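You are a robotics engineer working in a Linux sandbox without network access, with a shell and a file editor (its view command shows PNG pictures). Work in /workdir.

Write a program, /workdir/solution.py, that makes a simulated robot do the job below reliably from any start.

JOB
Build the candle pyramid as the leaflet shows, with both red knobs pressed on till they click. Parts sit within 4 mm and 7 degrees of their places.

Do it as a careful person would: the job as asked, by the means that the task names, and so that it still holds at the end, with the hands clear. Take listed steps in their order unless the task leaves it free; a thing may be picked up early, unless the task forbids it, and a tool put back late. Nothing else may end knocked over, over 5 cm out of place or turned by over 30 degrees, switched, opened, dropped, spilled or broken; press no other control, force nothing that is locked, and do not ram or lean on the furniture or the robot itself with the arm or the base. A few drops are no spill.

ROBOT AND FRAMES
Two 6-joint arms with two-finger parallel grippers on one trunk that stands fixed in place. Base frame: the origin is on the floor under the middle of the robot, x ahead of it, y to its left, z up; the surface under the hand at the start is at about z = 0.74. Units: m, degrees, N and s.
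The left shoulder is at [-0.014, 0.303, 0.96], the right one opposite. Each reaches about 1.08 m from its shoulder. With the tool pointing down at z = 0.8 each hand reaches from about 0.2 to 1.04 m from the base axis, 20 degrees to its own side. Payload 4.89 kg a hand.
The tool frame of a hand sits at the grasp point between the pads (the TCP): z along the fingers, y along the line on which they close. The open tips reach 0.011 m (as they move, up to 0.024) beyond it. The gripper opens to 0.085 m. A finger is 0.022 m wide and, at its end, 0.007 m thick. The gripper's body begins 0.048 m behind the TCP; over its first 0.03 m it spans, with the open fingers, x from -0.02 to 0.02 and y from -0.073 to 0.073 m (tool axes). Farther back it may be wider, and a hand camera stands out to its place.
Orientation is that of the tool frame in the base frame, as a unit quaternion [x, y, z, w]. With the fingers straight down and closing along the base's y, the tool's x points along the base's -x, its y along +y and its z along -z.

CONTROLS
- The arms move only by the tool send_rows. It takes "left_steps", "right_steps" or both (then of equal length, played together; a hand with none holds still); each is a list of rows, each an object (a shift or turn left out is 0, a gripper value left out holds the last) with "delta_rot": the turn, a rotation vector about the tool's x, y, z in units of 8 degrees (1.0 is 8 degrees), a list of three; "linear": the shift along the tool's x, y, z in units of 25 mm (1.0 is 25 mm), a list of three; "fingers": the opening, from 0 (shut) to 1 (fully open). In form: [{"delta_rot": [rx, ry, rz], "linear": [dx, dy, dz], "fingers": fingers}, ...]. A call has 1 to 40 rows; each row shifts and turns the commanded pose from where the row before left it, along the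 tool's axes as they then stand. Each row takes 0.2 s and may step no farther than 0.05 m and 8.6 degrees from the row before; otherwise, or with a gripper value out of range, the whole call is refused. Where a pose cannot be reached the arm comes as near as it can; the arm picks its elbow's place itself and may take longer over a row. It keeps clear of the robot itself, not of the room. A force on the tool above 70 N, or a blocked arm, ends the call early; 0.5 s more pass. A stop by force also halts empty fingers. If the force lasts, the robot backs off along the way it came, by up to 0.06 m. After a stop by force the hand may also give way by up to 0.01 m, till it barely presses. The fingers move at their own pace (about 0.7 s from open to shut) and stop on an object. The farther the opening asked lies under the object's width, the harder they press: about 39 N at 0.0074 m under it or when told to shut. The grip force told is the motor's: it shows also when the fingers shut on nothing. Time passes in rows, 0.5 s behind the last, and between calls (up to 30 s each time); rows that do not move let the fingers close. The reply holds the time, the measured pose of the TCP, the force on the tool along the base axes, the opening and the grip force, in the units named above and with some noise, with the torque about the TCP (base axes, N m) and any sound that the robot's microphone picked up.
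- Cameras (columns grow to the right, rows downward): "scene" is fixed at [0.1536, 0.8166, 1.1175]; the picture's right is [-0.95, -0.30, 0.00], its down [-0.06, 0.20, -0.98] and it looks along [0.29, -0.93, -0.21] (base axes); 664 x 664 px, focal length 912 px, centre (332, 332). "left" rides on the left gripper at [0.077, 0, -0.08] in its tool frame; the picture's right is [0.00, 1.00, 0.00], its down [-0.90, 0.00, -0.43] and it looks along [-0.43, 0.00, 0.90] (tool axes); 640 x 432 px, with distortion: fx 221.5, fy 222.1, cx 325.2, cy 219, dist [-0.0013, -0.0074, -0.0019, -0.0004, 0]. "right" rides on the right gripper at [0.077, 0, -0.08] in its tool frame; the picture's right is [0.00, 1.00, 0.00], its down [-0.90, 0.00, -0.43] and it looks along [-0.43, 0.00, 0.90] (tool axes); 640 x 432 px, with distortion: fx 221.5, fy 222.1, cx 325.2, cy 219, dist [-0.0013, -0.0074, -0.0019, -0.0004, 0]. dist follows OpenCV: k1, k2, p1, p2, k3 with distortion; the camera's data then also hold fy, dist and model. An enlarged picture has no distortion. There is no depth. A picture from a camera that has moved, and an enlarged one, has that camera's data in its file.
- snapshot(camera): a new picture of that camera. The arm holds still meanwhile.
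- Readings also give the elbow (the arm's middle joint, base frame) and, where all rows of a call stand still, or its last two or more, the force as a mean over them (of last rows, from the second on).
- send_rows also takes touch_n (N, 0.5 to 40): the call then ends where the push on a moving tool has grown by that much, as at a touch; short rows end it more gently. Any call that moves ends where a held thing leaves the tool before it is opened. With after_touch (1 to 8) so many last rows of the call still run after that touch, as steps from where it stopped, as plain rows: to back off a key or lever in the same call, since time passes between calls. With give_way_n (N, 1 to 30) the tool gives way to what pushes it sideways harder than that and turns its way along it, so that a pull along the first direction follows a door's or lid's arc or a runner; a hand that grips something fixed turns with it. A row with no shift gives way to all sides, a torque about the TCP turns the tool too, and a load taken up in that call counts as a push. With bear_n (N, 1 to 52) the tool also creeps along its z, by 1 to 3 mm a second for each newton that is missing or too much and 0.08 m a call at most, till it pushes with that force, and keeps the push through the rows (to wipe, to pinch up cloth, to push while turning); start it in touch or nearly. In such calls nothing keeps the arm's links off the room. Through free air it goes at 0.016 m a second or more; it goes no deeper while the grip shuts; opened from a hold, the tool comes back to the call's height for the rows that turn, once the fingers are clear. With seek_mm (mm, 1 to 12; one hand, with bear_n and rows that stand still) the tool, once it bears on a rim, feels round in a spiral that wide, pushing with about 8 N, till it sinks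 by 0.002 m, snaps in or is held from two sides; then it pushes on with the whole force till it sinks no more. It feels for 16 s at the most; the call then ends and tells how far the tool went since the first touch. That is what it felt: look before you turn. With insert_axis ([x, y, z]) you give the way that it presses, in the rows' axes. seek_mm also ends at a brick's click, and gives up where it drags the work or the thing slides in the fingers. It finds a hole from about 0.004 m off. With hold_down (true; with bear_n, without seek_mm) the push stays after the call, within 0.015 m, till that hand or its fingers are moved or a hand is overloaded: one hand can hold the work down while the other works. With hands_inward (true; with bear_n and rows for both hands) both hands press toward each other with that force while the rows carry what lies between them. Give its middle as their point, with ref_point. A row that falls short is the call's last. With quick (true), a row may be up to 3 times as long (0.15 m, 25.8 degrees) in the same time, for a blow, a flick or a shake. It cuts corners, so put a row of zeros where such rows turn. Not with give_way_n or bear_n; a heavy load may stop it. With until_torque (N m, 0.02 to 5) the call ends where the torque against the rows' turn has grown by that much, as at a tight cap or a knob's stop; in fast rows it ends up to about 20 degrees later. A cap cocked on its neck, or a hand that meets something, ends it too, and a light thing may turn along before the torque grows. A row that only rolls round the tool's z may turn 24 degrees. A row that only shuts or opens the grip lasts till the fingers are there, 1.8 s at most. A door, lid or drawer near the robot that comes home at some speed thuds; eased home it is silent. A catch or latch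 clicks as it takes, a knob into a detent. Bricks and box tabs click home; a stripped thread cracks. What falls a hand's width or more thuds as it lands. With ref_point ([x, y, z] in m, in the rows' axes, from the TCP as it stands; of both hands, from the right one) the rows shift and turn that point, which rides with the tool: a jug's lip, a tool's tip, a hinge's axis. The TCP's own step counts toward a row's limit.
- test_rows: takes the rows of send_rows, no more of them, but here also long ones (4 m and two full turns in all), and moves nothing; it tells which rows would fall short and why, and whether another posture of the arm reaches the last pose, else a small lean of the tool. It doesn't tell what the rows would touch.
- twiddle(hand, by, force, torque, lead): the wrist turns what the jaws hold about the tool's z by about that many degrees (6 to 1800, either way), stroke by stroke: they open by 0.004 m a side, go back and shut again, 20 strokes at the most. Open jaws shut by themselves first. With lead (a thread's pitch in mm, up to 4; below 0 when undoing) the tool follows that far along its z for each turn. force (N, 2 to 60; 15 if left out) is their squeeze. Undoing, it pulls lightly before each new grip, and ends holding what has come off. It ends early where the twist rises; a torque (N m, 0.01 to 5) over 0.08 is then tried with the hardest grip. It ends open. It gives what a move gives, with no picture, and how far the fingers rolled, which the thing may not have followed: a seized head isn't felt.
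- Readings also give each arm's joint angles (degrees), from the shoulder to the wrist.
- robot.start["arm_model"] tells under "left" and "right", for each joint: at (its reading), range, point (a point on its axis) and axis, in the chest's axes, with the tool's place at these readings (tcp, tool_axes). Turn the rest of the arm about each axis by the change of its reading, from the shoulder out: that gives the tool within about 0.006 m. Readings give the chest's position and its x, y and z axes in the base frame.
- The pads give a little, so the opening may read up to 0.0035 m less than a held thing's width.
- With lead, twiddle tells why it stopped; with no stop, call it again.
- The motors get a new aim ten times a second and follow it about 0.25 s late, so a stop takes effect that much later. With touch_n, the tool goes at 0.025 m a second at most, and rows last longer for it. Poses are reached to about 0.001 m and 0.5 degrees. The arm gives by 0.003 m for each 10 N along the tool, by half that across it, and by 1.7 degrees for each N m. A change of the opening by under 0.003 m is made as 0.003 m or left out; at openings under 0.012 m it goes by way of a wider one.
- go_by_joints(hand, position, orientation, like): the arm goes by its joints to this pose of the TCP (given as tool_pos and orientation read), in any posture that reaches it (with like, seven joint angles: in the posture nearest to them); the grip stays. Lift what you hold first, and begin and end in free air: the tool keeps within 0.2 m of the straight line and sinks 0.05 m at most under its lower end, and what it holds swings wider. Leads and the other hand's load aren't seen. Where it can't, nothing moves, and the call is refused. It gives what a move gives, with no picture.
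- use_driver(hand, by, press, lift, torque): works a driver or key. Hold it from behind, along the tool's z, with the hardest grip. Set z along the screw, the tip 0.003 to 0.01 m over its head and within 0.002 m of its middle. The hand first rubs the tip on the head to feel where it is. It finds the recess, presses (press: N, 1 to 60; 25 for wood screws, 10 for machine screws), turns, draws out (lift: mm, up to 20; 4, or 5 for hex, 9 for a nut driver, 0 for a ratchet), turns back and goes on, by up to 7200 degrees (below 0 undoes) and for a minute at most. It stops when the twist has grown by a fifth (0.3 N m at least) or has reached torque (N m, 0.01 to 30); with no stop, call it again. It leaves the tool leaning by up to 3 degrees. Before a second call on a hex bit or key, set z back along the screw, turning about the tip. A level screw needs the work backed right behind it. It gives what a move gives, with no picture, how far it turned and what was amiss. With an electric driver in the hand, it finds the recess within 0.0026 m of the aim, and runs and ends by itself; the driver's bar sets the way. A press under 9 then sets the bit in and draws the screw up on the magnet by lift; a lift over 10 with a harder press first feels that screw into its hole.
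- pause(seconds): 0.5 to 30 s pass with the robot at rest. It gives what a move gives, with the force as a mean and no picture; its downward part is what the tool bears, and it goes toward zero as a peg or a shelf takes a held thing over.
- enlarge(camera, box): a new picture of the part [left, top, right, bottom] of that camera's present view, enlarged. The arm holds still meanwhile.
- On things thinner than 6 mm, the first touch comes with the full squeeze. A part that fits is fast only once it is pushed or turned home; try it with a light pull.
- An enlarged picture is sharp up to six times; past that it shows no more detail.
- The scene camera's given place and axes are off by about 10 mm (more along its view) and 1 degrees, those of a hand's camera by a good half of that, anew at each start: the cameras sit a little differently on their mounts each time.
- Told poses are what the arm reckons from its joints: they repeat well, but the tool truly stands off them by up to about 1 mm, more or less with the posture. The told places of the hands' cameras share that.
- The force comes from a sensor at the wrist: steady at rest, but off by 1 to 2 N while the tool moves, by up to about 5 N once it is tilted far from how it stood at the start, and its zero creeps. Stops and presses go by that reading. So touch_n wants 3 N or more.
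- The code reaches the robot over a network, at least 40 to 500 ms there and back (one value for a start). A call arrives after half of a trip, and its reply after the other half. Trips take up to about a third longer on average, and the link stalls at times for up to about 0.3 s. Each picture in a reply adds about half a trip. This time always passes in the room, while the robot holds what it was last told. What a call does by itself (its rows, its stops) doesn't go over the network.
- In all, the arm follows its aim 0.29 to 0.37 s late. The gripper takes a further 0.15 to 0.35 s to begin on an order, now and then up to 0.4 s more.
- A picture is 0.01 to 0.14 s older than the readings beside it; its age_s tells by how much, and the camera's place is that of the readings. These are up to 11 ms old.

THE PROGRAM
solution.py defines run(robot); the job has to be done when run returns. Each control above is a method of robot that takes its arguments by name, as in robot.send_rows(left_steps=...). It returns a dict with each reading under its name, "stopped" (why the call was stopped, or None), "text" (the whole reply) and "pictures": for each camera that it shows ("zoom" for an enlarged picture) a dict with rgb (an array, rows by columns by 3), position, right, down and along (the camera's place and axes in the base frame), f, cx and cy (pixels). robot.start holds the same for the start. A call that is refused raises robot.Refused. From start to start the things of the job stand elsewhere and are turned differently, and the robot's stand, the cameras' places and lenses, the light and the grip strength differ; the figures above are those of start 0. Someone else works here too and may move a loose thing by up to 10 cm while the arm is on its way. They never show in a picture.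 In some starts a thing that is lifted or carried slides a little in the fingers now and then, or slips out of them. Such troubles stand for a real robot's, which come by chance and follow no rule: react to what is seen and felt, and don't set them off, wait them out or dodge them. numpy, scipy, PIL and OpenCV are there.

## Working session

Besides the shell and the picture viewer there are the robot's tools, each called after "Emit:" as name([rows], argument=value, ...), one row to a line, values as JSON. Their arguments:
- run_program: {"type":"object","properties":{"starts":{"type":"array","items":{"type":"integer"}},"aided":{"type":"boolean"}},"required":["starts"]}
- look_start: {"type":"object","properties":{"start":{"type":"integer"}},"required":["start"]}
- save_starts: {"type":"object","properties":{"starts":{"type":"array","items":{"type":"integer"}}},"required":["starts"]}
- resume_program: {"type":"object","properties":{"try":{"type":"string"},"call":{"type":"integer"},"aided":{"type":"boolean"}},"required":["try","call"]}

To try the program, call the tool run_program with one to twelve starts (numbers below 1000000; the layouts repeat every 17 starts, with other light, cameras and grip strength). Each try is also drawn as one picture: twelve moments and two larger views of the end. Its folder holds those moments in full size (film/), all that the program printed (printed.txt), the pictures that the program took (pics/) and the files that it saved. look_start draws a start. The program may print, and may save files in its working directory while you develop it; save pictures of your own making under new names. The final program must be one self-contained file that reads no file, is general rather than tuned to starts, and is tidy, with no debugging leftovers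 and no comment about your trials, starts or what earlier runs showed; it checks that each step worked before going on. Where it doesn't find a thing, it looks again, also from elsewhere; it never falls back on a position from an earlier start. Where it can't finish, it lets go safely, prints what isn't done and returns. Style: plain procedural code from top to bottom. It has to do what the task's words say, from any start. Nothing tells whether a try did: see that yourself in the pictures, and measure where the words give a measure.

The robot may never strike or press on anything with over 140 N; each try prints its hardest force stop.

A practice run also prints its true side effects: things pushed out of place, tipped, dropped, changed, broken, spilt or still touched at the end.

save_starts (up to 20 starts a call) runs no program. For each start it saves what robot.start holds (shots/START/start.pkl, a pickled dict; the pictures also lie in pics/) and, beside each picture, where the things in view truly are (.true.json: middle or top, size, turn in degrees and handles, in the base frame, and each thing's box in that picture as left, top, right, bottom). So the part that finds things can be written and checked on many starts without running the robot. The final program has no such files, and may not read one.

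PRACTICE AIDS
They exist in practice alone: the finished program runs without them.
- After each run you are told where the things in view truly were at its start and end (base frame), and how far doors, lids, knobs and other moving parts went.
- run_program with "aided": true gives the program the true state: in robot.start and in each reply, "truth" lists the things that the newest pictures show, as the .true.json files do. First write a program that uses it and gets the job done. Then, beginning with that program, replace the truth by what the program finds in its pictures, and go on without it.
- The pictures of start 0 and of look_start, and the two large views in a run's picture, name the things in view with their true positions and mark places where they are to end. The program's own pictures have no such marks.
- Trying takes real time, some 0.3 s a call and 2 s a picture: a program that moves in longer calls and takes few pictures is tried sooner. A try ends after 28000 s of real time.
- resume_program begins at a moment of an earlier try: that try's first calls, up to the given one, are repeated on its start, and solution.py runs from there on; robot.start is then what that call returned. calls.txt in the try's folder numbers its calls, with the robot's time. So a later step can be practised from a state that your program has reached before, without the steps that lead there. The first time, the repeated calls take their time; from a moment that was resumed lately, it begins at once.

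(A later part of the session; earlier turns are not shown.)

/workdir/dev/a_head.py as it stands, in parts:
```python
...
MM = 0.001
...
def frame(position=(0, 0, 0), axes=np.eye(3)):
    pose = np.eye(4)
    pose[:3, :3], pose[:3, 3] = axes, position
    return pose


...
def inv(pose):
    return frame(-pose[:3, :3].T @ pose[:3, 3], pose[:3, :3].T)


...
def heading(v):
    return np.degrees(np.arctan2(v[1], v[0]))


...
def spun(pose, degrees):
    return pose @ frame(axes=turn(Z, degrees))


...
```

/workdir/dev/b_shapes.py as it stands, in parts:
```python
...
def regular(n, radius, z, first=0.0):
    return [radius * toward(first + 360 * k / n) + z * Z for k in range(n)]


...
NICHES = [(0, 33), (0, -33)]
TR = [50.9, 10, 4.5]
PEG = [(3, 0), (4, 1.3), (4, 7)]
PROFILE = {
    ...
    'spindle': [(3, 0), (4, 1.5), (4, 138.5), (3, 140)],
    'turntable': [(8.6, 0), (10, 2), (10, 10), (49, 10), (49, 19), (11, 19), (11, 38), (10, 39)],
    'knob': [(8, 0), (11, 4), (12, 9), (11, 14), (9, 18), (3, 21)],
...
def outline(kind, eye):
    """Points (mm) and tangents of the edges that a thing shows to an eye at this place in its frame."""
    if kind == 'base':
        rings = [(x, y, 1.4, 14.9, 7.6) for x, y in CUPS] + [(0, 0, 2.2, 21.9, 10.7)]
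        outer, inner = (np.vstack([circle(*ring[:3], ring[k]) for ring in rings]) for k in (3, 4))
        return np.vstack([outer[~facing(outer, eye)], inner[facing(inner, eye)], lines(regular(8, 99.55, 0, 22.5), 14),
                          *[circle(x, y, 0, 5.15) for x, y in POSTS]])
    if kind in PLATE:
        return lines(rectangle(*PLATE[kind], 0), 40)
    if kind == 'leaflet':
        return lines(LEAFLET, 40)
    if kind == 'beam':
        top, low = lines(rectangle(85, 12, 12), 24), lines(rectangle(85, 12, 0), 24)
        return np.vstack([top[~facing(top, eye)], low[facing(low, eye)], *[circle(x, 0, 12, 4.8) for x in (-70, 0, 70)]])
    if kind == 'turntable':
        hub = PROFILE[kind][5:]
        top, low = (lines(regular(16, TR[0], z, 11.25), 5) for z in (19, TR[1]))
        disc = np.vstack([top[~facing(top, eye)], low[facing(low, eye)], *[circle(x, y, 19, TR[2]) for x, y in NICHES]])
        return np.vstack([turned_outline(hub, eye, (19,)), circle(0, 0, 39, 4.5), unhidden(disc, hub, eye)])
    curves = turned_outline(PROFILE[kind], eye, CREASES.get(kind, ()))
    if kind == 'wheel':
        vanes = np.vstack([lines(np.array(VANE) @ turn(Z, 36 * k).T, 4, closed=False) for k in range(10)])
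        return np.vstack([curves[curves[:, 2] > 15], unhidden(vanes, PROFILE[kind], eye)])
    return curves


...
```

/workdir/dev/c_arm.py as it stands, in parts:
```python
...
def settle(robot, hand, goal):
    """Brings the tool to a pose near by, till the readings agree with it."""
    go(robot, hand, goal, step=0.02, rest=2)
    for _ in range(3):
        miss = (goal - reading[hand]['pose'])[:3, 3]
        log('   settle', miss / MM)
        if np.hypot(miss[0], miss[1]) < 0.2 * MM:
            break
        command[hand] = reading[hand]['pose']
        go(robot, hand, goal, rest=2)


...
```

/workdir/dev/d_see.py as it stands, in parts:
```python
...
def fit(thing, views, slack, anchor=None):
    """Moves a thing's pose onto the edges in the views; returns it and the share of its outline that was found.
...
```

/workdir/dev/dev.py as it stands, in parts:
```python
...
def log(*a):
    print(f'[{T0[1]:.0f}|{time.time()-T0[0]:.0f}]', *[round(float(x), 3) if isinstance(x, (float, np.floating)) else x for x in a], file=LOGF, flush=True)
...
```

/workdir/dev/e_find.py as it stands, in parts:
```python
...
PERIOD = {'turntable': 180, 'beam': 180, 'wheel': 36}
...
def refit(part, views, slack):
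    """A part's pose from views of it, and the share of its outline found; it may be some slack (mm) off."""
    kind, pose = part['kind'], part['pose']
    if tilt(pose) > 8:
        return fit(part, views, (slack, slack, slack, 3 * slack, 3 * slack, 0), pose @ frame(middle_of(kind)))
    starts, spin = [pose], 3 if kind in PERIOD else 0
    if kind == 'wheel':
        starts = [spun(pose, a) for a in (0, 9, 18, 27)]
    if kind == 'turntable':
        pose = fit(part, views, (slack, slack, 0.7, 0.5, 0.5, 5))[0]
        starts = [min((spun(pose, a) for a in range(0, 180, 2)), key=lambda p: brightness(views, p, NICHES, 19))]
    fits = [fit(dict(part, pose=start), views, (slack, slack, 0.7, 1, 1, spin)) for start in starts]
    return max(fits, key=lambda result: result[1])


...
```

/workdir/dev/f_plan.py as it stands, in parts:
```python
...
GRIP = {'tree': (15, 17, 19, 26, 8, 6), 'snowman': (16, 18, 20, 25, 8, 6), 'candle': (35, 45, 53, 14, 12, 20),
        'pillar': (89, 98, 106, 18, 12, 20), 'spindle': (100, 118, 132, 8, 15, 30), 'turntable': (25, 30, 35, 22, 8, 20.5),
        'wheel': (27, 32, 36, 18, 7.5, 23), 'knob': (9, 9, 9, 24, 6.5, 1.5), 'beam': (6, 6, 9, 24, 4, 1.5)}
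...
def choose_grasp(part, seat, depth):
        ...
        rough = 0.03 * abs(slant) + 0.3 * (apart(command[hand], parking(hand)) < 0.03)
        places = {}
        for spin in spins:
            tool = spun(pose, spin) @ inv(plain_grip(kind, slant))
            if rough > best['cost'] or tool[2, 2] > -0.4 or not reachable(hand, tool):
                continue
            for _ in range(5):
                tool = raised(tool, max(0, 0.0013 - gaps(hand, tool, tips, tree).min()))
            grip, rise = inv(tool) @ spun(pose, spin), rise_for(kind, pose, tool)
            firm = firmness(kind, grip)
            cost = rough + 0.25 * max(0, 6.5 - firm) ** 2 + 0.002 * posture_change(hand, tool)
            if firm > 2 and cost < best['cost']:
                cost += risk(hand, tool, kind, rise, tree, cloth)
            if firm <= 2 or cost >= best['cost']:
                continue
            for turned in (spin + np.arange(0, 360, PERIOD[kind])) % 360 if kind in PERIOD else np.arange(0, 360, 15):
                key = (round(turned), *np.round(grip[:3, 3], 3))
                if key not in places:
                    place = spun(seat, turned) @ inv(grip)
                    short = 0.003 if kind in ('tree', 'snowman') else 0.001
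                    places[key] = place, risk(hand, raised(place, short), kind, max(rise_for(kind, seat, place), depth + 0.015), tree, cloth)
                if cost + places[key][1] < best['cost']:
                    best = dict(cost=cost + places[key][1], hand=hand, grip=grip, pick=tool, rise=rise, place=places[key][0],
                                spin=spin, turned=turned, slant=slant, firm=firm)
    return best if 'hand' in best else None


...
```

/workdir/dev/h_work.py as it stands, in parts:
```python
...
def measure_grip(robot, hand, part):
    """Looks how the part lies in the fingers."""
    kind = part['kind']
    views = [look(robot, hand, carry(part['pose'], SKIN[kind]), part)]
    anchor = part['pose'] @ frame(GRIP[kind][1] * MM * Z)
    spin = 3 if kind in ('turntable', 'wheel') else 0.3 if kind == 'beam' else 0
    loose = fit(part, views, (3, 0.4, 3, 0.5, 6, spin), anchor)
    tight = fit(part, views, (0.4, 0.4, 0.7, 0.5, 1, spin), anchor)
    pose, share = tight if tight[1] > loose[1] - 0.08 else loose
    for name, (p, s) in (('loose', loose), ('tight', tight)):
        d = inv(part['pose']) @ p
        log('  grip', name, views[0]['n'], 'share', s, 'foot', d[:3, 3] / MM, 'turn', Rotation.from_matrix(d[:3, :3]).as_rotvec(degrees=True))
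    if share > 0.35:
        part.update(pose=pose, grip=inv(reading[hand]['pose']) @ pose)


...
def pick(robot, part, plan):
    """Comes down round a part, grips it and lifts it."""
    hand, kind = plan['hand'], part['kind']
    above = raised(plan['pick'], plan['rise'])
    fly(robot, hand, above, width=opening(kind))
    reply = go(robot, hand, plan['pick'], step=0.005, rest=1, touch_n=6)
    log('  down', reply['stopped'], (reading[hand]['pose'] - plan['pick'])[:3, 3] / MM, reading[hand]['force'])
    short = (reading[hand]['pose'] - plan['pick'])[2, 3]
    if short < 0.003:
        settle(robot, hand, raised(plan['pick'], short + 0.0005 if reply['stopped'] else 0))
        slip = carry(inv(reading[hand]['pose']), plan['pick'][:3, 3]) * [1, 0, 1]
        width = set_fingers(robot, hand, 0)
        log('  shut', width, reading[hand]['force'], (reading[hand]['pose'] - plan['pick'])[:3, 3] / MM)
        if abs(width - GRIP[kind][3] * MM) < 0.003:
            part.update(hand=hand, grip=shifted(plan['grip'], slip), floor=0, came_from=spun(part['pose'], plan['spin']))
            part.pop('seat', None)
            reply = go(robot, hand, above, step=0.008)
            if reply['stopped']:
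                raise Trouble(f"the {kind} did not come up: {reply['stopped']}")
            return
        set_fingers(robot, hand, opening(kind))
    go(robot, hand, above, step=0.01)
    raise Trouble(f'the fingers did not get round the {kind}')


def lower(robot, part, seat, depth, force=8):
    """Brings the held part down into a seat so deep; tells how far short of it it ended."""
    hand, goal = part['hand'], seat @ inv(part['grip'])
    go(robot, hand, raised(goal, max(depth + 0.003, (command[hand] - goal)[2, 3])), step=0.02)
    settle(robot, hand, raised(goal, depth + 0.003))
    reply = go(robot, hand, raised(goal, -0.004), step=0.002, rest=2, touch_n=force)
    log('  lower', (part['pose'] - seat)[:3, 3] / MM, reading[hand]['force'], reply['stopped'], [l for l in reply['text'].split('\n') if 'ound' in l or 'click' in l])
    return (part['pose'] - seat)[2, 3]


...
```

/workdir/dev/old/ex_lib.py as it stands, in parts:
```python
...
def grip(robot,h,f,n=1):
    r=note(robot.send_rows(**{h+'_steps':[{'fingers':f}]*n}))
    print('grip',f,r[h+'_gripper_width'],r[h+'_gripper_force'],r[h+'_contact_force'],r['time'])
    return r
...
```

View /workdir/v/m.png

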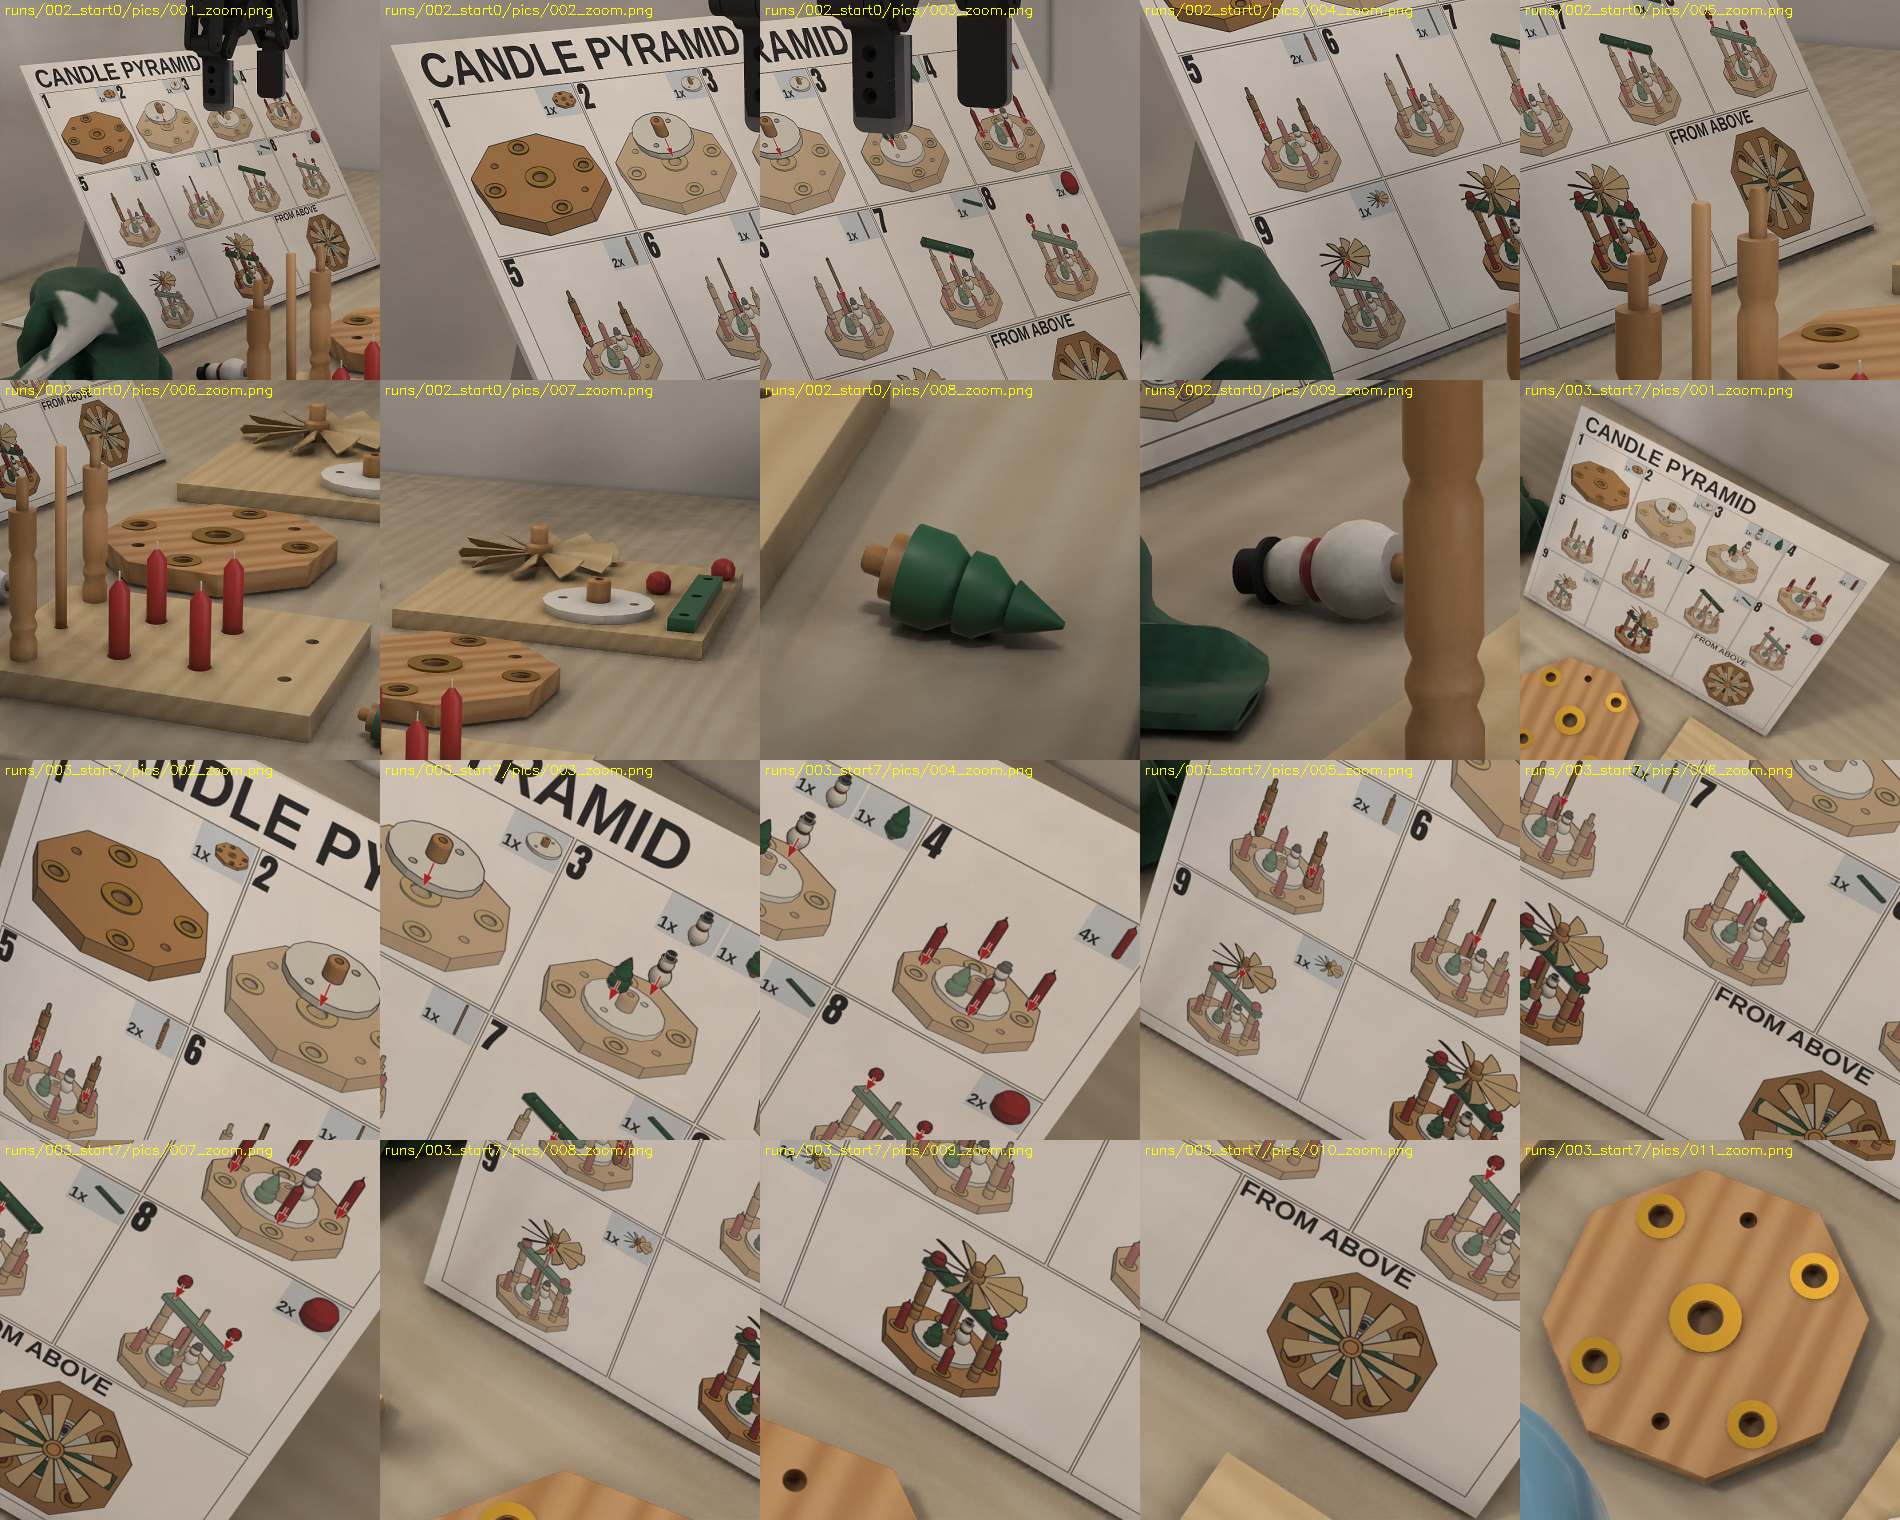

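```bash
cd /workdir/dev; python3 - <<'E'
def sub(f,a,b,n=1):
    s=open(f).read(); assert a in s,(f,a); open(f,'w').write(s.replace(a,b) if n==0 else s.replace(a,b,n))
sub('b_shapes.py',"TR = [50.9, 10, 4.5]\n","")
sub('b_shapes.py',"regular(16, TR[0], z, 11.25), 5) for z in (19, TR[1])","regular(16, 51, z, 11.25), 5) for z in (19, 11)")
sub('b_shapes.py',"19, TR[2])","19, 4.4)")
sub('b_shapes.py',"(10, 10), (49, 10), (49, 19), (11, 19)","(10, 11), (50.5, 11), (50.5, 19), (11, 19)")
sub('e_find.py',"for a in range(0, 180, 2)), key","for a in range(-90, 90, 2)), key")
sub('f_plan.py',"inv(tool) @ spun(pose, spin), rise_for","inv(tool) @ pose, rise_for")
sub('f_plan.py',"""            for turned in (spin + np.arange(0, 360, PERIOD[kind])) % 360 if kind in PERIOD else np.arange(0, 360, 15):
                key = (round(turned), *np.round(grip[:3, 3], 3))
""","""            for turned in np.arange(0, 360, PERIOD[kind]) if kind in PERIOD else np.arange(0, 360, 15) - spin:
                key = (round(turned + spin) % 360, *np.round(grip[:3, 3], 3))
""")
sub('f_plan.py',"spin=spin, turned","turned")
sub('h_work.py',"floor=0, came_from=spun(part['pose'], plan['spin']))","floor=0, came_from=part['pose'])")
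sub('h_work.py',"""    anchor = part['pose'] @ frame(GRIP[kind][1] * MM * Z)
    spin = 3 if kind in ('turntable', 'wheel') else 0.3 if kind == 'beam' else 0
    loose = fit(part, views, (3, 0.4, 3, 0.5, 6, spin), anchor)
    tight = fit(part, views, (0.4, 0.4, 0.7, 0.5, 1, spin), anchor)
""","""    anchor = spun(part['pose'], heading(part['grip'][1, :3]) - 90) @ frame(GRIP[kind][1] * MM * Z)
    spin = 1 if kind in ('turntable', 'wheel') else 0.1 if kind == 'beam' else 0
    loose = fit(part, views, (3, 0.4, 3, 0.5, 6, 6 * spin), anchor)
    tight = fit(part, views, (0.4, 0.4, 0.7, 0.5, 1, 2 * spin), anchor)
""")
sub('h_work.py',"""        d = inv(part['pose']) @ p
        log('  grip', name, views[0]['n'], 'share', s, 'foot', d[:3, 3] / MM,""","""        d = inv(anchor) @ p @ inv(part['pose']) @ anchor
        log('  grip', name, views[0]['n'], 'share', s, 'shift', d[:3, 3] / MM, 'foot', (p - part['pose'])[:3, 3] / MM,""")
sub('c_arm.py',"        log('   settle', miss / MM)\n","")
sub('h_work.py',"reply['stopped'], [l for l","(reply['stopped'] or '')[:18], [l for l")
E
cat build.sh; ./build.sh; python3 t11.py 7 2>&1 | tail -16 | cut -c1-200
```

```text
#!/bin/bash
cd /workdir/dev
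cat [a-k]_*.py dev.py $@ > ../solution.py
python3 -m py_compile ../solution.py && wc -l ../solution.py
1308 ../solution.py
7: tu r0/0.3 | tr l-38/2.1 | sn l-38/2.1 | ca r0/0.3 | ca l0/0.3 | ca r0/0.3 | ca l0/0.3 | pi l0/0.3 | pi l0/0.3 | sp l0/0.3 | be r0/0.8 | kn r0/0.6 | kn r-8/1.1 | wh r-15/1.0 | 4.5
```

Emit:
run_program(starts=[7,13,0,9])

```text
start 7: the program ran to its end; ended at 231 s after 114 calls; force stops 0; side effects: none; picture: runs/013_start7/film.png
truly, at the start (base frame, m): pyramid base middle [0.715, 0.106, 0.751], turned 58.0 degrees; thin candle middle [0.464, 0.242, 0.778], turned -45.0 degrees; thin candle middle [0.514, 0.193, 0.778], turned -45.0 degrees; thin candle middle [0.504, 0.282, 0.778], turned -45.0 degrees; thin candle middle [0.553, 0.232, 0.778], turned -45.0 degrees; turned pillar middle [0.526, 0.34, 0.814], turned -45.0 degrees; turned pillar middle [0.611, 0.255, 0.814], turned -45.0 degrees; wooden tree middle [0.42, 0.09, 0.751], turned 155.0 degrees; wooden snowman middle [0.321, 0.182, 0.752], turned 13.0 degrees; thin spindle middle [0.569, 0.297, 0.817], turned -45.0 degrees; white turntable middle [0.81, -0.085, 0.767], turned -45.0 degrees; green beam middle [0.78, -0.172, 0.764], turned -45.0 degrees; vane wheel middle [0.955, -0.104, 0.778], turned -45.0 degrees; round knob middle [0.916, -0.233, 0.768], turned 111.0 degrees; round knob middle [0.882, -0.261, 0.768], turned 32.0 degrees; green t-shirt middle [0.65, 0.451, 0.775], its own corners (two of the hem, then the upper outer ends) [[0.596, 0.367, 0.742], [0.669, 0.421, 0.741], [0.75, 0.452, 0.741], [0.556, 0.496, 0.741]], the middle of its top edge [0.691, 0.548, 0.748], 22% lying open
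truly, at the end (base frame, m): pyramid base middle [0.715, 0.106, 0.751], turned 58.0 degrees; thin candle middle [0.464, 0.242, 0.778], turned -45.0 degrees; thin candle middle [0.514, 0.193, 0.778], turned -45.0 degrees; thin candle middle [0.504, 0.282, 0.778], turned -45.0 degrees; thin candle middle [0.553, 0.232, 0.778], turned -45.0 degrees; turned pillar middle [0.526, 0.34, 0.814], turned -45.0 degrees; turned pillar middle [0.611, 0.255, 0.814], turned -45.0 degrees; wooden tree middle [0.686, 0.122, 0.791], turned -134.0 degrees; wooden snowman middle [0.321, 0.182, 0.752], turned 13.0 degrees; thin spindle middle [0.569, 0.297, 0.817], turned -45.0 degrees; white turntable middle [0.715, 0.106, 0.771], turned 61.0 degrees; green beam middle [0.78, -0.172, 0.764], turned -45.0 degrees; vane wheel middle [0.955, -0.104, 0.778], turned -45.0 degrees; round knob middle [0.916, -0.233, 0.768], turned 111.0 degrees; round knob middle [0.882, -0.261, 0.768], turned 32.0 degrees; small peg board middle [0.509, 0.237, 0.749], turned -45.0 degrees
the fingers did not get round the snowman

start 13: the program ran to its end; ended at 115 s after 50 calls; force stops 0; side effects: none; picture: runs/013_start13/film.png
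truly, at the start (base frame, m): pyramid base middle [0.483, -0.324, 0.751], turned 46.0 degrees; thin candle middle [0.427, -0.048, 0.778], turned -85.0 degrees; thin candle middle [0.433, -0.117, 0.778], turned -85.0 degrees; thin candle middle [0.483, -0.043, 0.778], turned -85.0 degrees; thin candle middle [0.489, -0.113, 0.778], turned -85.0 degrees; turned pillar middle [0.538, -0.014, 0.814], turned -85.0 degrees; turned pillar middle [0.547, -0.133, 0.814], turned -85.0 degrees; wooden tree middle [0.37, -0.052, 0.778], turned -85.0 degrees; wooden snowman middle [0.376, -0.122, 0.777], turned -85.0 degrees; thin spindle middle [0.542, -0.073, 0.817], turned -85.0 degrees; white turntable middle [0.435, -0.535, 0.767], turned -90.0 degrees; green beam middle [0.352, -0.575, 0.764], turned -90.0 degrees; vane wheel middle [0.523, -0.652, 0.778], turned -90.0 degrees; round knob middle [0.415, -0.658, 0.768], turned -15.0 degrees; round knob middle [0.356, -0.711, 0.768], turned 115.0 degrees; green t-shirt middle [0.729, -0.04, 0.775], its own corners (two of the hem, then the upper outer ends) [[0.631, -0.061, 0.742], [0.721, -0.075, 0.741], [0.8, -0.11, 0.741], [0.694, 0.058, 0.741]], the middle of its top edge [0.826, -0.001, 0.748], 22% lying open
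truly, at the end (base frame, m): pyramid base middle [0.483, -0.324, 0.751], turned 46.0 degrees; thin candle middle [0.427, -0.048, 0.778], turned -85.0 degrees; thin candle middle [0.433, -0.117, 0.778], turned -85.0 degrees; thin candle middle [0.483, -0.043, 0.778], turned -85.0 degrees; thin candle middle [0.489, -0.113, 0.778], turned -85.0 degrees; turned pillar middle [0.538, -0.014, 0.814], turned -85.0 degrees; turned pillar middle [0.547, -0.133, 0.814], turned -85.0 degrees; wooden tree middle [0.37, -0.052, 0.778], turned -85.0 degrees; wooden snowman middle [0.376, -0.122, 0.777], turned -85.0 degrees; thin spindle middle [0.542, -0.073, 0.817], turned -85.0 degrees; white turntable middle [0.435, -0.535, 0.767], turned -90.0 degrees; green beam middle [0.352, -0.575, 0.764], turned -90.0 degrees; vane wheel middle [0.523, -0.652, 0.778], turned -90.0 degrees; round knob middle [0.415, -0.658, 0.768], turned -15.0 degrees; small peg board middle [0.458, -0.08, 0.749], turned -85.0 degrees
the turntable is not where it was

start 0: the program ran to its end; ended at 109 s after 53 calls; force stops 0; side effects: none; picture: runs/013_start0/film.png
truly, at the start (base frame, m): pyramid base middle [0.518, -0.315, 0.751], turned 41.0 degrees; thin candle middle [0.442, -0.045, 0.778], turned -90.0 degrees; thin candle middle [0.442, -0.115, 0.778], turned -90.0 degrees; thin candle middle [0.498, -0.045, 0.778], turned -90.0 degrees; thin candle middle [0.498, -0.115, 0.778], turned -90.0 degrees; turned pillar middle [0.555, -0.02, 0.814], turned -90.0 degrees; turned pillar middle [0.555, -0.14, 0.814], turned -90.0 degrees; wooden tree middle [0.302, -0.012, 0.752], turned 87.0 degrees; wooden snowman middle [0.652, -0.155, 0.751], turned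 86.0 degrees; thin spindle middle [0.555, -0.08, 0.817], turned -90.0 degrees; white turntable middle [0.435, -0.535, 0.767], turned -90.0 degrees; green beam middle [0.352, -0.575, 0.764], turned -90.0 degrees; vane wheel middle [0.531, -0.691, 0.778], turned 93.0 degrees; round knob middle [0.395, -0.618, 0.768], turned 126.0 degrees; round knob middle [0.345, -0.697, 0.768], turned -114.0 degrees; green t-shirt middle [0.729, -0.04, 0.775], its own corners (two of the hem, then the upper outer ends) [[0.631, -0.061, 0.742], [0.721, -0.075, 0.741], [0.8, -0.11, 0.741], [0.694, 0.058, 0.741]], the middle of its top edge [0.826, -0.001, 0.748], 22% lying open
truly, at the end (base frame, m): pyramid base middle [0.518, -0.315, 0.751], turned 41.0 degrees; thin candle middle [0.442, -0.045, 0.778], turned -90.0 degrees; thin candle middle [0.442, -0.115, 0.778], turned -90.0 degrees; thin candle middle [0.498, -0.045, 0.778], turned -90.0 degrees; thin candle middle [0.498, -0.115, 0.778], turned -90.0 degrees; turned pillar middle [0.555, -0.02, 0.814], turned -90.0 degrees; turned pillar middle [0.555, -0.14, 0.814], turned -90.0 degrees; wooden tree middle [0.302, -0.012, 0.752], turned 87.0 degrees; wooden snowman middle [0.652, -0.155, 0.751], turned 86.0 degrees; thin spindle middle [0.555, -0.08, 0.817], turned -90.0 degrees; white turntable middle [0.435, -0.535, 0.767], turned -90.0 degrees; green beam middle [0.352, -0.575, 0.764], turned -90.0 degrees; vane wheel middle [0.531, -0.691, 0.778], turned 93.0 degrees; round knob middle [0.345, -0.697, 0.768], turned -114.0 degrees; small peg board middle [0.47, -0.08, 0.749], turned -90.0 degrees; large peg board middle [0.47, -0.605, 0.749], turned -90.0 degrees
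the fingers did not get round the turntable

start 9: the program ran to its end; ended at 335 s after 206 calls; force stops 0; side effects: pyramid candle0 is still touched; picture: runs/013_start9/film.png
truly, at the start (base frame, m): pyramid base middle [0.682, 0.018, 0.751], turned -40.0 degrees; thin candle middle [0.463, 0.185, 0.778], turned -44.0 degrees; thin candle middle [0.513, 0.136, 0.778], turned -44.0 degrees; thin candle middle [0.502, 0.225, 0.778], turned -44.0 degrees; thin candle middle [0.552, 0.177, 0.778], turned -44.0 degrees; turned pillar middle [0.524, 0.284, 0.814], turned -44.0 degrees; turned pillar middle [0.61, 0.2, 0.814], turned -44.0 degrees; wooden tree middle [0.565, 0.061, 0.751], turned -2.0 degrees; wooden snowman middle [0.474, 0.095, 0.777], turned -44.0 degrees; thin spindle middle [0.567, 0.242, 0.817], turned -44.0 degrees; white turntable middle [0.811, -0.156, 0.767], turned -48.0 degrees; green beam middle [0.776, -0.241, 0.764], turned -48.0 degrees; vane wheel middle [1.004, -0.221, 0.778], turned 148.0 degrees; round knob middle [0.845, -0.242, 0.768], turned -47.0 degrees; round knob middle [0.895, -0.302, 0.768], turned 132.0 degrees; green t-shirt middle [0.65, 0.381, 0.775], its own corners (two of the hem, then the upper outer ends) [[0.596, 0.297, 0.742], [0.669, 0.35, 0.741], [0.75, 0.382, 0.741], [0.556, 0.426, 0.741]], the middle of its top edge [0.691, 0.477, 0.748], 22% lying open
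truly, at the end (base frame, m): pyramid base middle [0.679, 0.018, 0.753], turned -39.0 degrees; thin candle middle [0.608, 0.01, 0.794], turned -84.0 degrees; thin candle middle [0.513, 0.136, 0.778], turned -44.0 degrees; thin candle middle [0.502, 0.225, 0.778], turned -44.0 degrees; thin candle middle [0.552, 0.177, 0.778], turned -44.0 degrees; turned pillar middle [0.524, 0.284, 0.814], turned -44.0 degrees; turned pillar middle [0.61, 0.2, 0.814], turned -44.0 degrees; wooden tree middle [0.854, 0.015, 0.752], turned -40.0 degrees; wooden snowman middle [0.683, -0.004, 0.795], turned -95.0 degrees; thin spindle middle [0.567, 0.242, 0.817], turned -44.0 degrees; white turntable middle [0.679, 0.018, 0.773], turned 7.0 degrees; green beam middle [0.776, -0.241, 0.764], turned -48.0 degrees; vane wheel middle [1.004, -0.221, 0.778], turned 148.0 degrees; round knob middle [0.845, -0.242, 0.768], turned -47.0 degrees; round knob middle [0.895, -0.302, 0.768], turned 132.0 degrees; small peg board middle [0.508, 0.181, 0.749], turned -44.0 degrees
the candle does not go in
```

```bash
cd /workdir/runs; for s in 7 13 0 9; do echo == $s; grep -v -E "cal |found|overview|board|leaflet" 013_start$s/log.txt | sed 's/np.float64//g' | cut -c1-190; done
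```

```text
== 7
[28|27] mount right [4.897 3.18  5.763] [-0.205  0.685  0.453] [0.715 0.106 0.76 ] 57.88 0.978
[74|67] mount left [ 5.352 -2.787  5.702] [ 0.353 -0.045 -0.048] [0.715 0.106 0.76 ] 58.042 0.799
[90|104] turntable (0, 0, -7.8) {'hand': 'left', 'slant': -8, 'firm': (10.602362568685434), 'cost': (0.28474574122791346)}
[112|119]   inspect turntable [23, 24] share 0.847 moved [-0.848  0.514 -0.115] at [ 0.81  -0.084  0.748] tilt 0.16
[112|119]  take {'hand': 'left', 'slant': -8, 'firm': (10.60236256868556), 'cost': (0.24539359725461987)}
[118|123]   down None [-0.592 -0.273  0.328] [-0.4 -0.6  0.3]
[126|130]   shut 0.021 [-0.6 -0.6  0.5] [-0.392  0.327  0.428]
[137|147]   base [25, 26] share 0.955 moved [-0.299 -0.133  0.011] 0.046 0.04
[139|151]   grip loose 27 share 0.803 shift [-0.547 -0.009 -0.15 ] foot [-0.211 -0.369 -0.146] turn [ 0.211 -0.246 -5.798]
[139|151]   grip tight 27 share 0.775 shift [-0.481 -0.053 -0.203] foot [-0.197 -0.317 -0.199] turn [ 0.297 -0.22  -5.52 ]
[150|163]   lower [-0.081 -0.167 -0.468] [ 0.1 -0.2  0.9] stopped in row 11  []
[158|170]   inspect turntable [28, 29] share 0.879 moved [ 0.086  0.108 -0.522] at [0.715 0.106 0.752] tilt 0.302
[158|170]   seated turntable [ 0.137 -0.016 -8.322] -0.845
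[158|171] tree (0, 33, 12) {'hand': 'left', 'slant': -38, 'firm': (7.222934143098513), 'cost': (1.8778682160127569)}
[170|180]   inspect tree [30, 31] share 0.719 moved [ 3.921  0.927 -0.913] at [0.435 0.113 0.755] tilt 98.319
[170|180]  take {'hand': 'left', 'slant': -38, 'firm': (6.858120672501109), 'cost': (1.4506534631306125)}
[175|183]   down None [-0.248  0.583  0.137] [-1.6  0.7  0.5]
[183|189]   shut 0.025 [-1.4  1.  -0.1] [-0.348 -0.317  0.337]
[195|203]   inspect turntable [32, 33] share 0.824 moved [-0.161 -0.363  0.127] at [0.715 0.106 0.752] tilt 0.274
[198|207]   grip loose 34 share 0.949 shift [ 0.811 -0.057 -0.082] foot [ 0.556 -0.187 -0.079] turn [-0.356  0.836  0.   ]
[198|207]   grip tight 34 share 0.747 shift [ 0.207 -0.104  0.079] foot [ 0.076 -0.176  0.08 ] turn [-0.229  0.416  0.   ]
[206|215]   lower [ 0.313 -0.055  0.886] [-1.  -0.9  1.4] stopped in row 9 ( []
[214|225]   inspect tree [35, 36] share 0.89 moved [-1.316 -1.52   0.338] at [0.686 0.122 0.764] tilt 0.179
[214|225]   seated tree [-1.666 33.299  3.975] -61.636
[214|226] snowman (0, -33, 12) {'hand': 'left', 'slant': -38, 'firm': (7.953684532347486), 'cost': (1.9225322950670904)}
[225|234]   inspect snowman [37, 38] share 0.85 moved [0.105 0.688 0.167] at [0.346 0.191 0.756] tilt 98.94
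[225|234]  take {'hand': 'left', 'slant': -38, 'firm': (8.042033014388808), 'cost': (1.593843963735355)}
[229|237]   down None [ 0.387 -1.369 32.574] [-2.6 -0.1  0.2]
[231|238] TROUBLE the fingers did not get round the snowman
== 13
[31|28] mount right [-2.853 -4.965  3.144] [-0.055  0.109 -0.257] [ 0.483 -0.323  0.76 ] 45.869 1.13
[70|63] mount left [ 2.847 -2.14   4.457] [-0.136 -0.166  0.661] [ 0.483 -0.324  0.76 ] 46.046 0.768
[85|102] turntable (0, 0, -7.8) {'hand': 'right', 'slant': 0, 'firm': (10.999999999999996), 'cost': (0.3093923346048491)}
[114|120]   inspect turntable [23, 24] share 0.0 moved [0. 0. 0.] at [ 0.435 -0.535  0.749] tilt 0.564
[114|120] TROUBLE the turntable is not where it was
== 0
[27|26] mount right [-3.131 -8.382 -2.747] [-0.13  -0.251  0.322] [ 0.518 -0.314  0.76 ] 40.716 1.117
[65|61] mount left [2.959 5.633 2.24 ] [-0.039 -0.078  0.077] [ 0.519 -0.314  0.761] 40.901 0.787
[77|96] turntable (0, 0, -7.8) {'hand': 'right', 'slant': 0, 'firm': (10.999999999999996), 'cost': (0.3083885523065596)}
[103|113]   inspect turntable [23, 24] share 0.805 moved [-0.323 -0.176 -0.364] at [ 0.435 -0.535  0.747] tilt 0.507
[103|113]  take {'hand': 'right', 'slant': 0, 'firm': (10.999999999999996), 'cost': (0.010989715274002547)}
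[107|116]   down None [-95.507 311.252  13.065] [ 0.1 -0.9  0.9]
[109|117] TROUBLE the fingers did not get round the turntable
== 9
[24|25] mount right [ 4.624 -5.919 -8.187] [-0.246 -0.291 -0.35 ] [0.682 0.018 0.76 ] 139.927 0.814
[65|62] mount left [ 3.095  2.505 -2.604] [-0.48  -0.1    0.109] [0.682 0.017 0.76 ] 140.049 0.925
[78|99] turntable (0, 0, -7.8) {'hand': 'right', 'slant': 0, 'firm': (10.999999999999893), 'cost': (0.3041626849837983)}
[104|116]   inspect turntable [23, 24] share 0.815 moved [ 0.227  0.188 -0.459] at [ 0.812 -0.156  0.748] tilt 0.065
[104|116]  take {'hand': 'right', 'slant': 0, 'firm': (10.999999999999885), 'cost': (0.006311062771856625)}
[108|119]   down None [0.026 0.481 0.843] [-0.4  0.  -0.1]
[116|125]   shut 0.02 [-0.2 -1.   0. ] [-0.074  0.381  0.043]
[124|138]   base [25, 26] share 0.968 moved [0.361 1.033 0.02 ] -0.117 0.039
[126|141]   grip loose 27 share 0.82 shift [-0.559 -0.129 -4.921] foot [-0.404 -0.417 -4.92 ] turn [0.031 0.001 7.185]
[126|141]   grip tight 27 share 0.128 shift [0.034 0.05  0.112] foot [-0.008  0.069  0.112] turn [0.022 0.002 0.007]
[135|151]   lower [-0.073 -0.888  0.087] [0.3 0.4 0.3] stopped in row 11  []
[142|157]   inspect turntable [28, 29] share 0.847 moved [ 0.291 -0.554 -0.166] at [0.682 0.017 0.752] tilt 0.111
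[142|157]   seated turntable [-0.58   0.237 -7.966] -180.002
[142|159] snowman (0, -33, 12) {'hand': 'right', 'slant': 0, 'firm': (10.00000000000003), 'cost': (0.32481951292794115)}
[150|165]   inspect snowman [30, 31] share 0.598 moved [0.729 0.849 0.359] at [0.474 0.095 0.751] tilt 0.153
[150|166]  take {'hand': 'right', 'slant': 0, 'firm': (10.000000000000027), 'cost': (0.2992565113306993)}
[155|169]   down None [ 0.613  0.051 -0.344] [-0.1  0.5 -0.4]
[162|174]   shut 0.025 [-0.5 -0.1 -0.6] [-0.287  0.351  0.756]
[171|185]   inspect turntable [32, 33] share 0.829 moved [ 0.111 -0.041 -0.293] at [0.682 0.017 0.752] tilt 0.241
[173|188]   grip loose 34 share 0.694 shift [ 1.018 -0.245 -0.969] foot [ 0.747  0.284 -0.967] turn [0.166 0.77  0.   ]
[173|188]   grip tight 34 share 0.511 shift [ 0.155 -0.22   0.236] foot [ 0.186 -0.094  0.236] turn [ 0.115  0.181 -0.   ]
[182|198]   lower [-0.037  0.295 -0.134] [-0.2  0.2  0.5] stopped in row 10  []
[191|205]   inspect snowman [35, 36] share 0.584 moved [-0.405  0.283  0.478] at [ 0.661 -0.008  0.764] tilt 0.459
[191|205]   seated snowman [-0.143 33.288  4.087] -150.085
[191|205] tree (0, 33, 12) {'hand': 'left', 'slant': -38, 'firm': (3.0330032768317814), 'cost': (4.865491453249883)}
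[205|216]   inspect tree [37, 38] share 0.78 moved [-1.992  1.119 -0.141] at [0.565 0.088 0.756] tilt 99.364
[205|216]  take {'hand': 'left', 'slant': -45, 'firm': (4.198634216554666), 'cost': (3.07989174019679)}
[209|219]   down None [ 0.668 -0.417 -0.104] [1.2 1.7 0.1]
[214|223]   shut 0.026 [1.2 1.5 0.3] [ 0.068 -0.117 -0.204]
[224|236]   inspect turntable [39, 40] share 0.798 moved [-1.124 -0.854  0.682] at [0.681 0.017 0.752] tilt 0.245
[228|240]   grip loose 41 share 0.613 shift [-0.106  0.378  0.504] foot [ 0.33  -0.113  0.504] turn [-0.115 -0.538 -0.   ]
[228|240]   grip tight 41 share 0.565 shift [-0.027  0.323  0.438] foot [ 0.269 -0.091  0.438] turn [-0.143 -0.232  0.   ]
[236|251]   lower [-0.349  0.808  1.938] [-0.4 -3.1  2.8] stopped in row 8 ( []
[243|262]   inspect tree [42, 43] share 0.91 moved [-2.182  2.495  0.685] at [0.7   0.044 0.765] tilt 0.06
[243|262]   seated tree [  2.88  -31.888   5.224] -252.042
[243|264] candle (51, 51, -10) {'hand': 'left', 'slant': 0, 'firm': (10.99999999999995), 'cost': (0.09530522047019793)}
[251|270]   inspect candle [44, 45] share 0.881 moved [-0.066  0.374 -0.762] at [0.463 0.184 0.746] tilt 0.217
[251|271]  take {'hand': 'left', 'slant': 0, 'firm': (10.999999999999995), 'cost': (0.0001923086099369749)}
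[256|274]   down None [ 0.384 -1.075 -0.921] [0.1 0.4 0.5]
[263|279]   shut 0.014 [0.3 0.1 0.5] [-0.616 -0.375  0.379]
[272|293]   base [46, 47] share 0.677 moved [-0.738 -0.736 -0.06 ] 0.234 0.035
[274|295]   grip loose 48 share 0.743 shift [-0.991 -0.125 -0.25 ] foot [-0.762 -0.494 -0.206] turn [ 0.118 -2.418  0.   ]
[274|295]   grip tight 48 share 0.766 shift [ 0.176 -0.191  0.433] foot [-0.338 -0.225  0.435] turn [ 0.23  -0.295  0.   ]
[282|307]   lower [ 0.141 -0.482  7.985] [0.  0.3 1.6] stopped in row 8 ( []
[292|325]   lower [-0.955  0.113  7.983] [ 0.1 -0.1  0.2] stopped in row 8 ( []
[301|342]   lower [-0.903 -0.171  8.185] [-0.5 -0.3 -0.1] stopped in row 7 ( []
[310|356]   lower [-0.183 -0.916  7.982] [-0.3  0.  -0.1] stopped in row 8 ( []
[317|367]   lower [-0.786 -0.514  7.982] [ 0.4 -0.4 -0.5] stopped in row 8 ( []
[326|382]   lower [-0.254 -0.202  7.982] [ 0.3 -0.4 -0.1] stopped in row 8 ( []
[334|395]   lower [-0.841 -0.085  7.982] [0.6 0.2 0.4] stopped in row 8 ( []
[335|397] TROUBLE the candle does not go in
```

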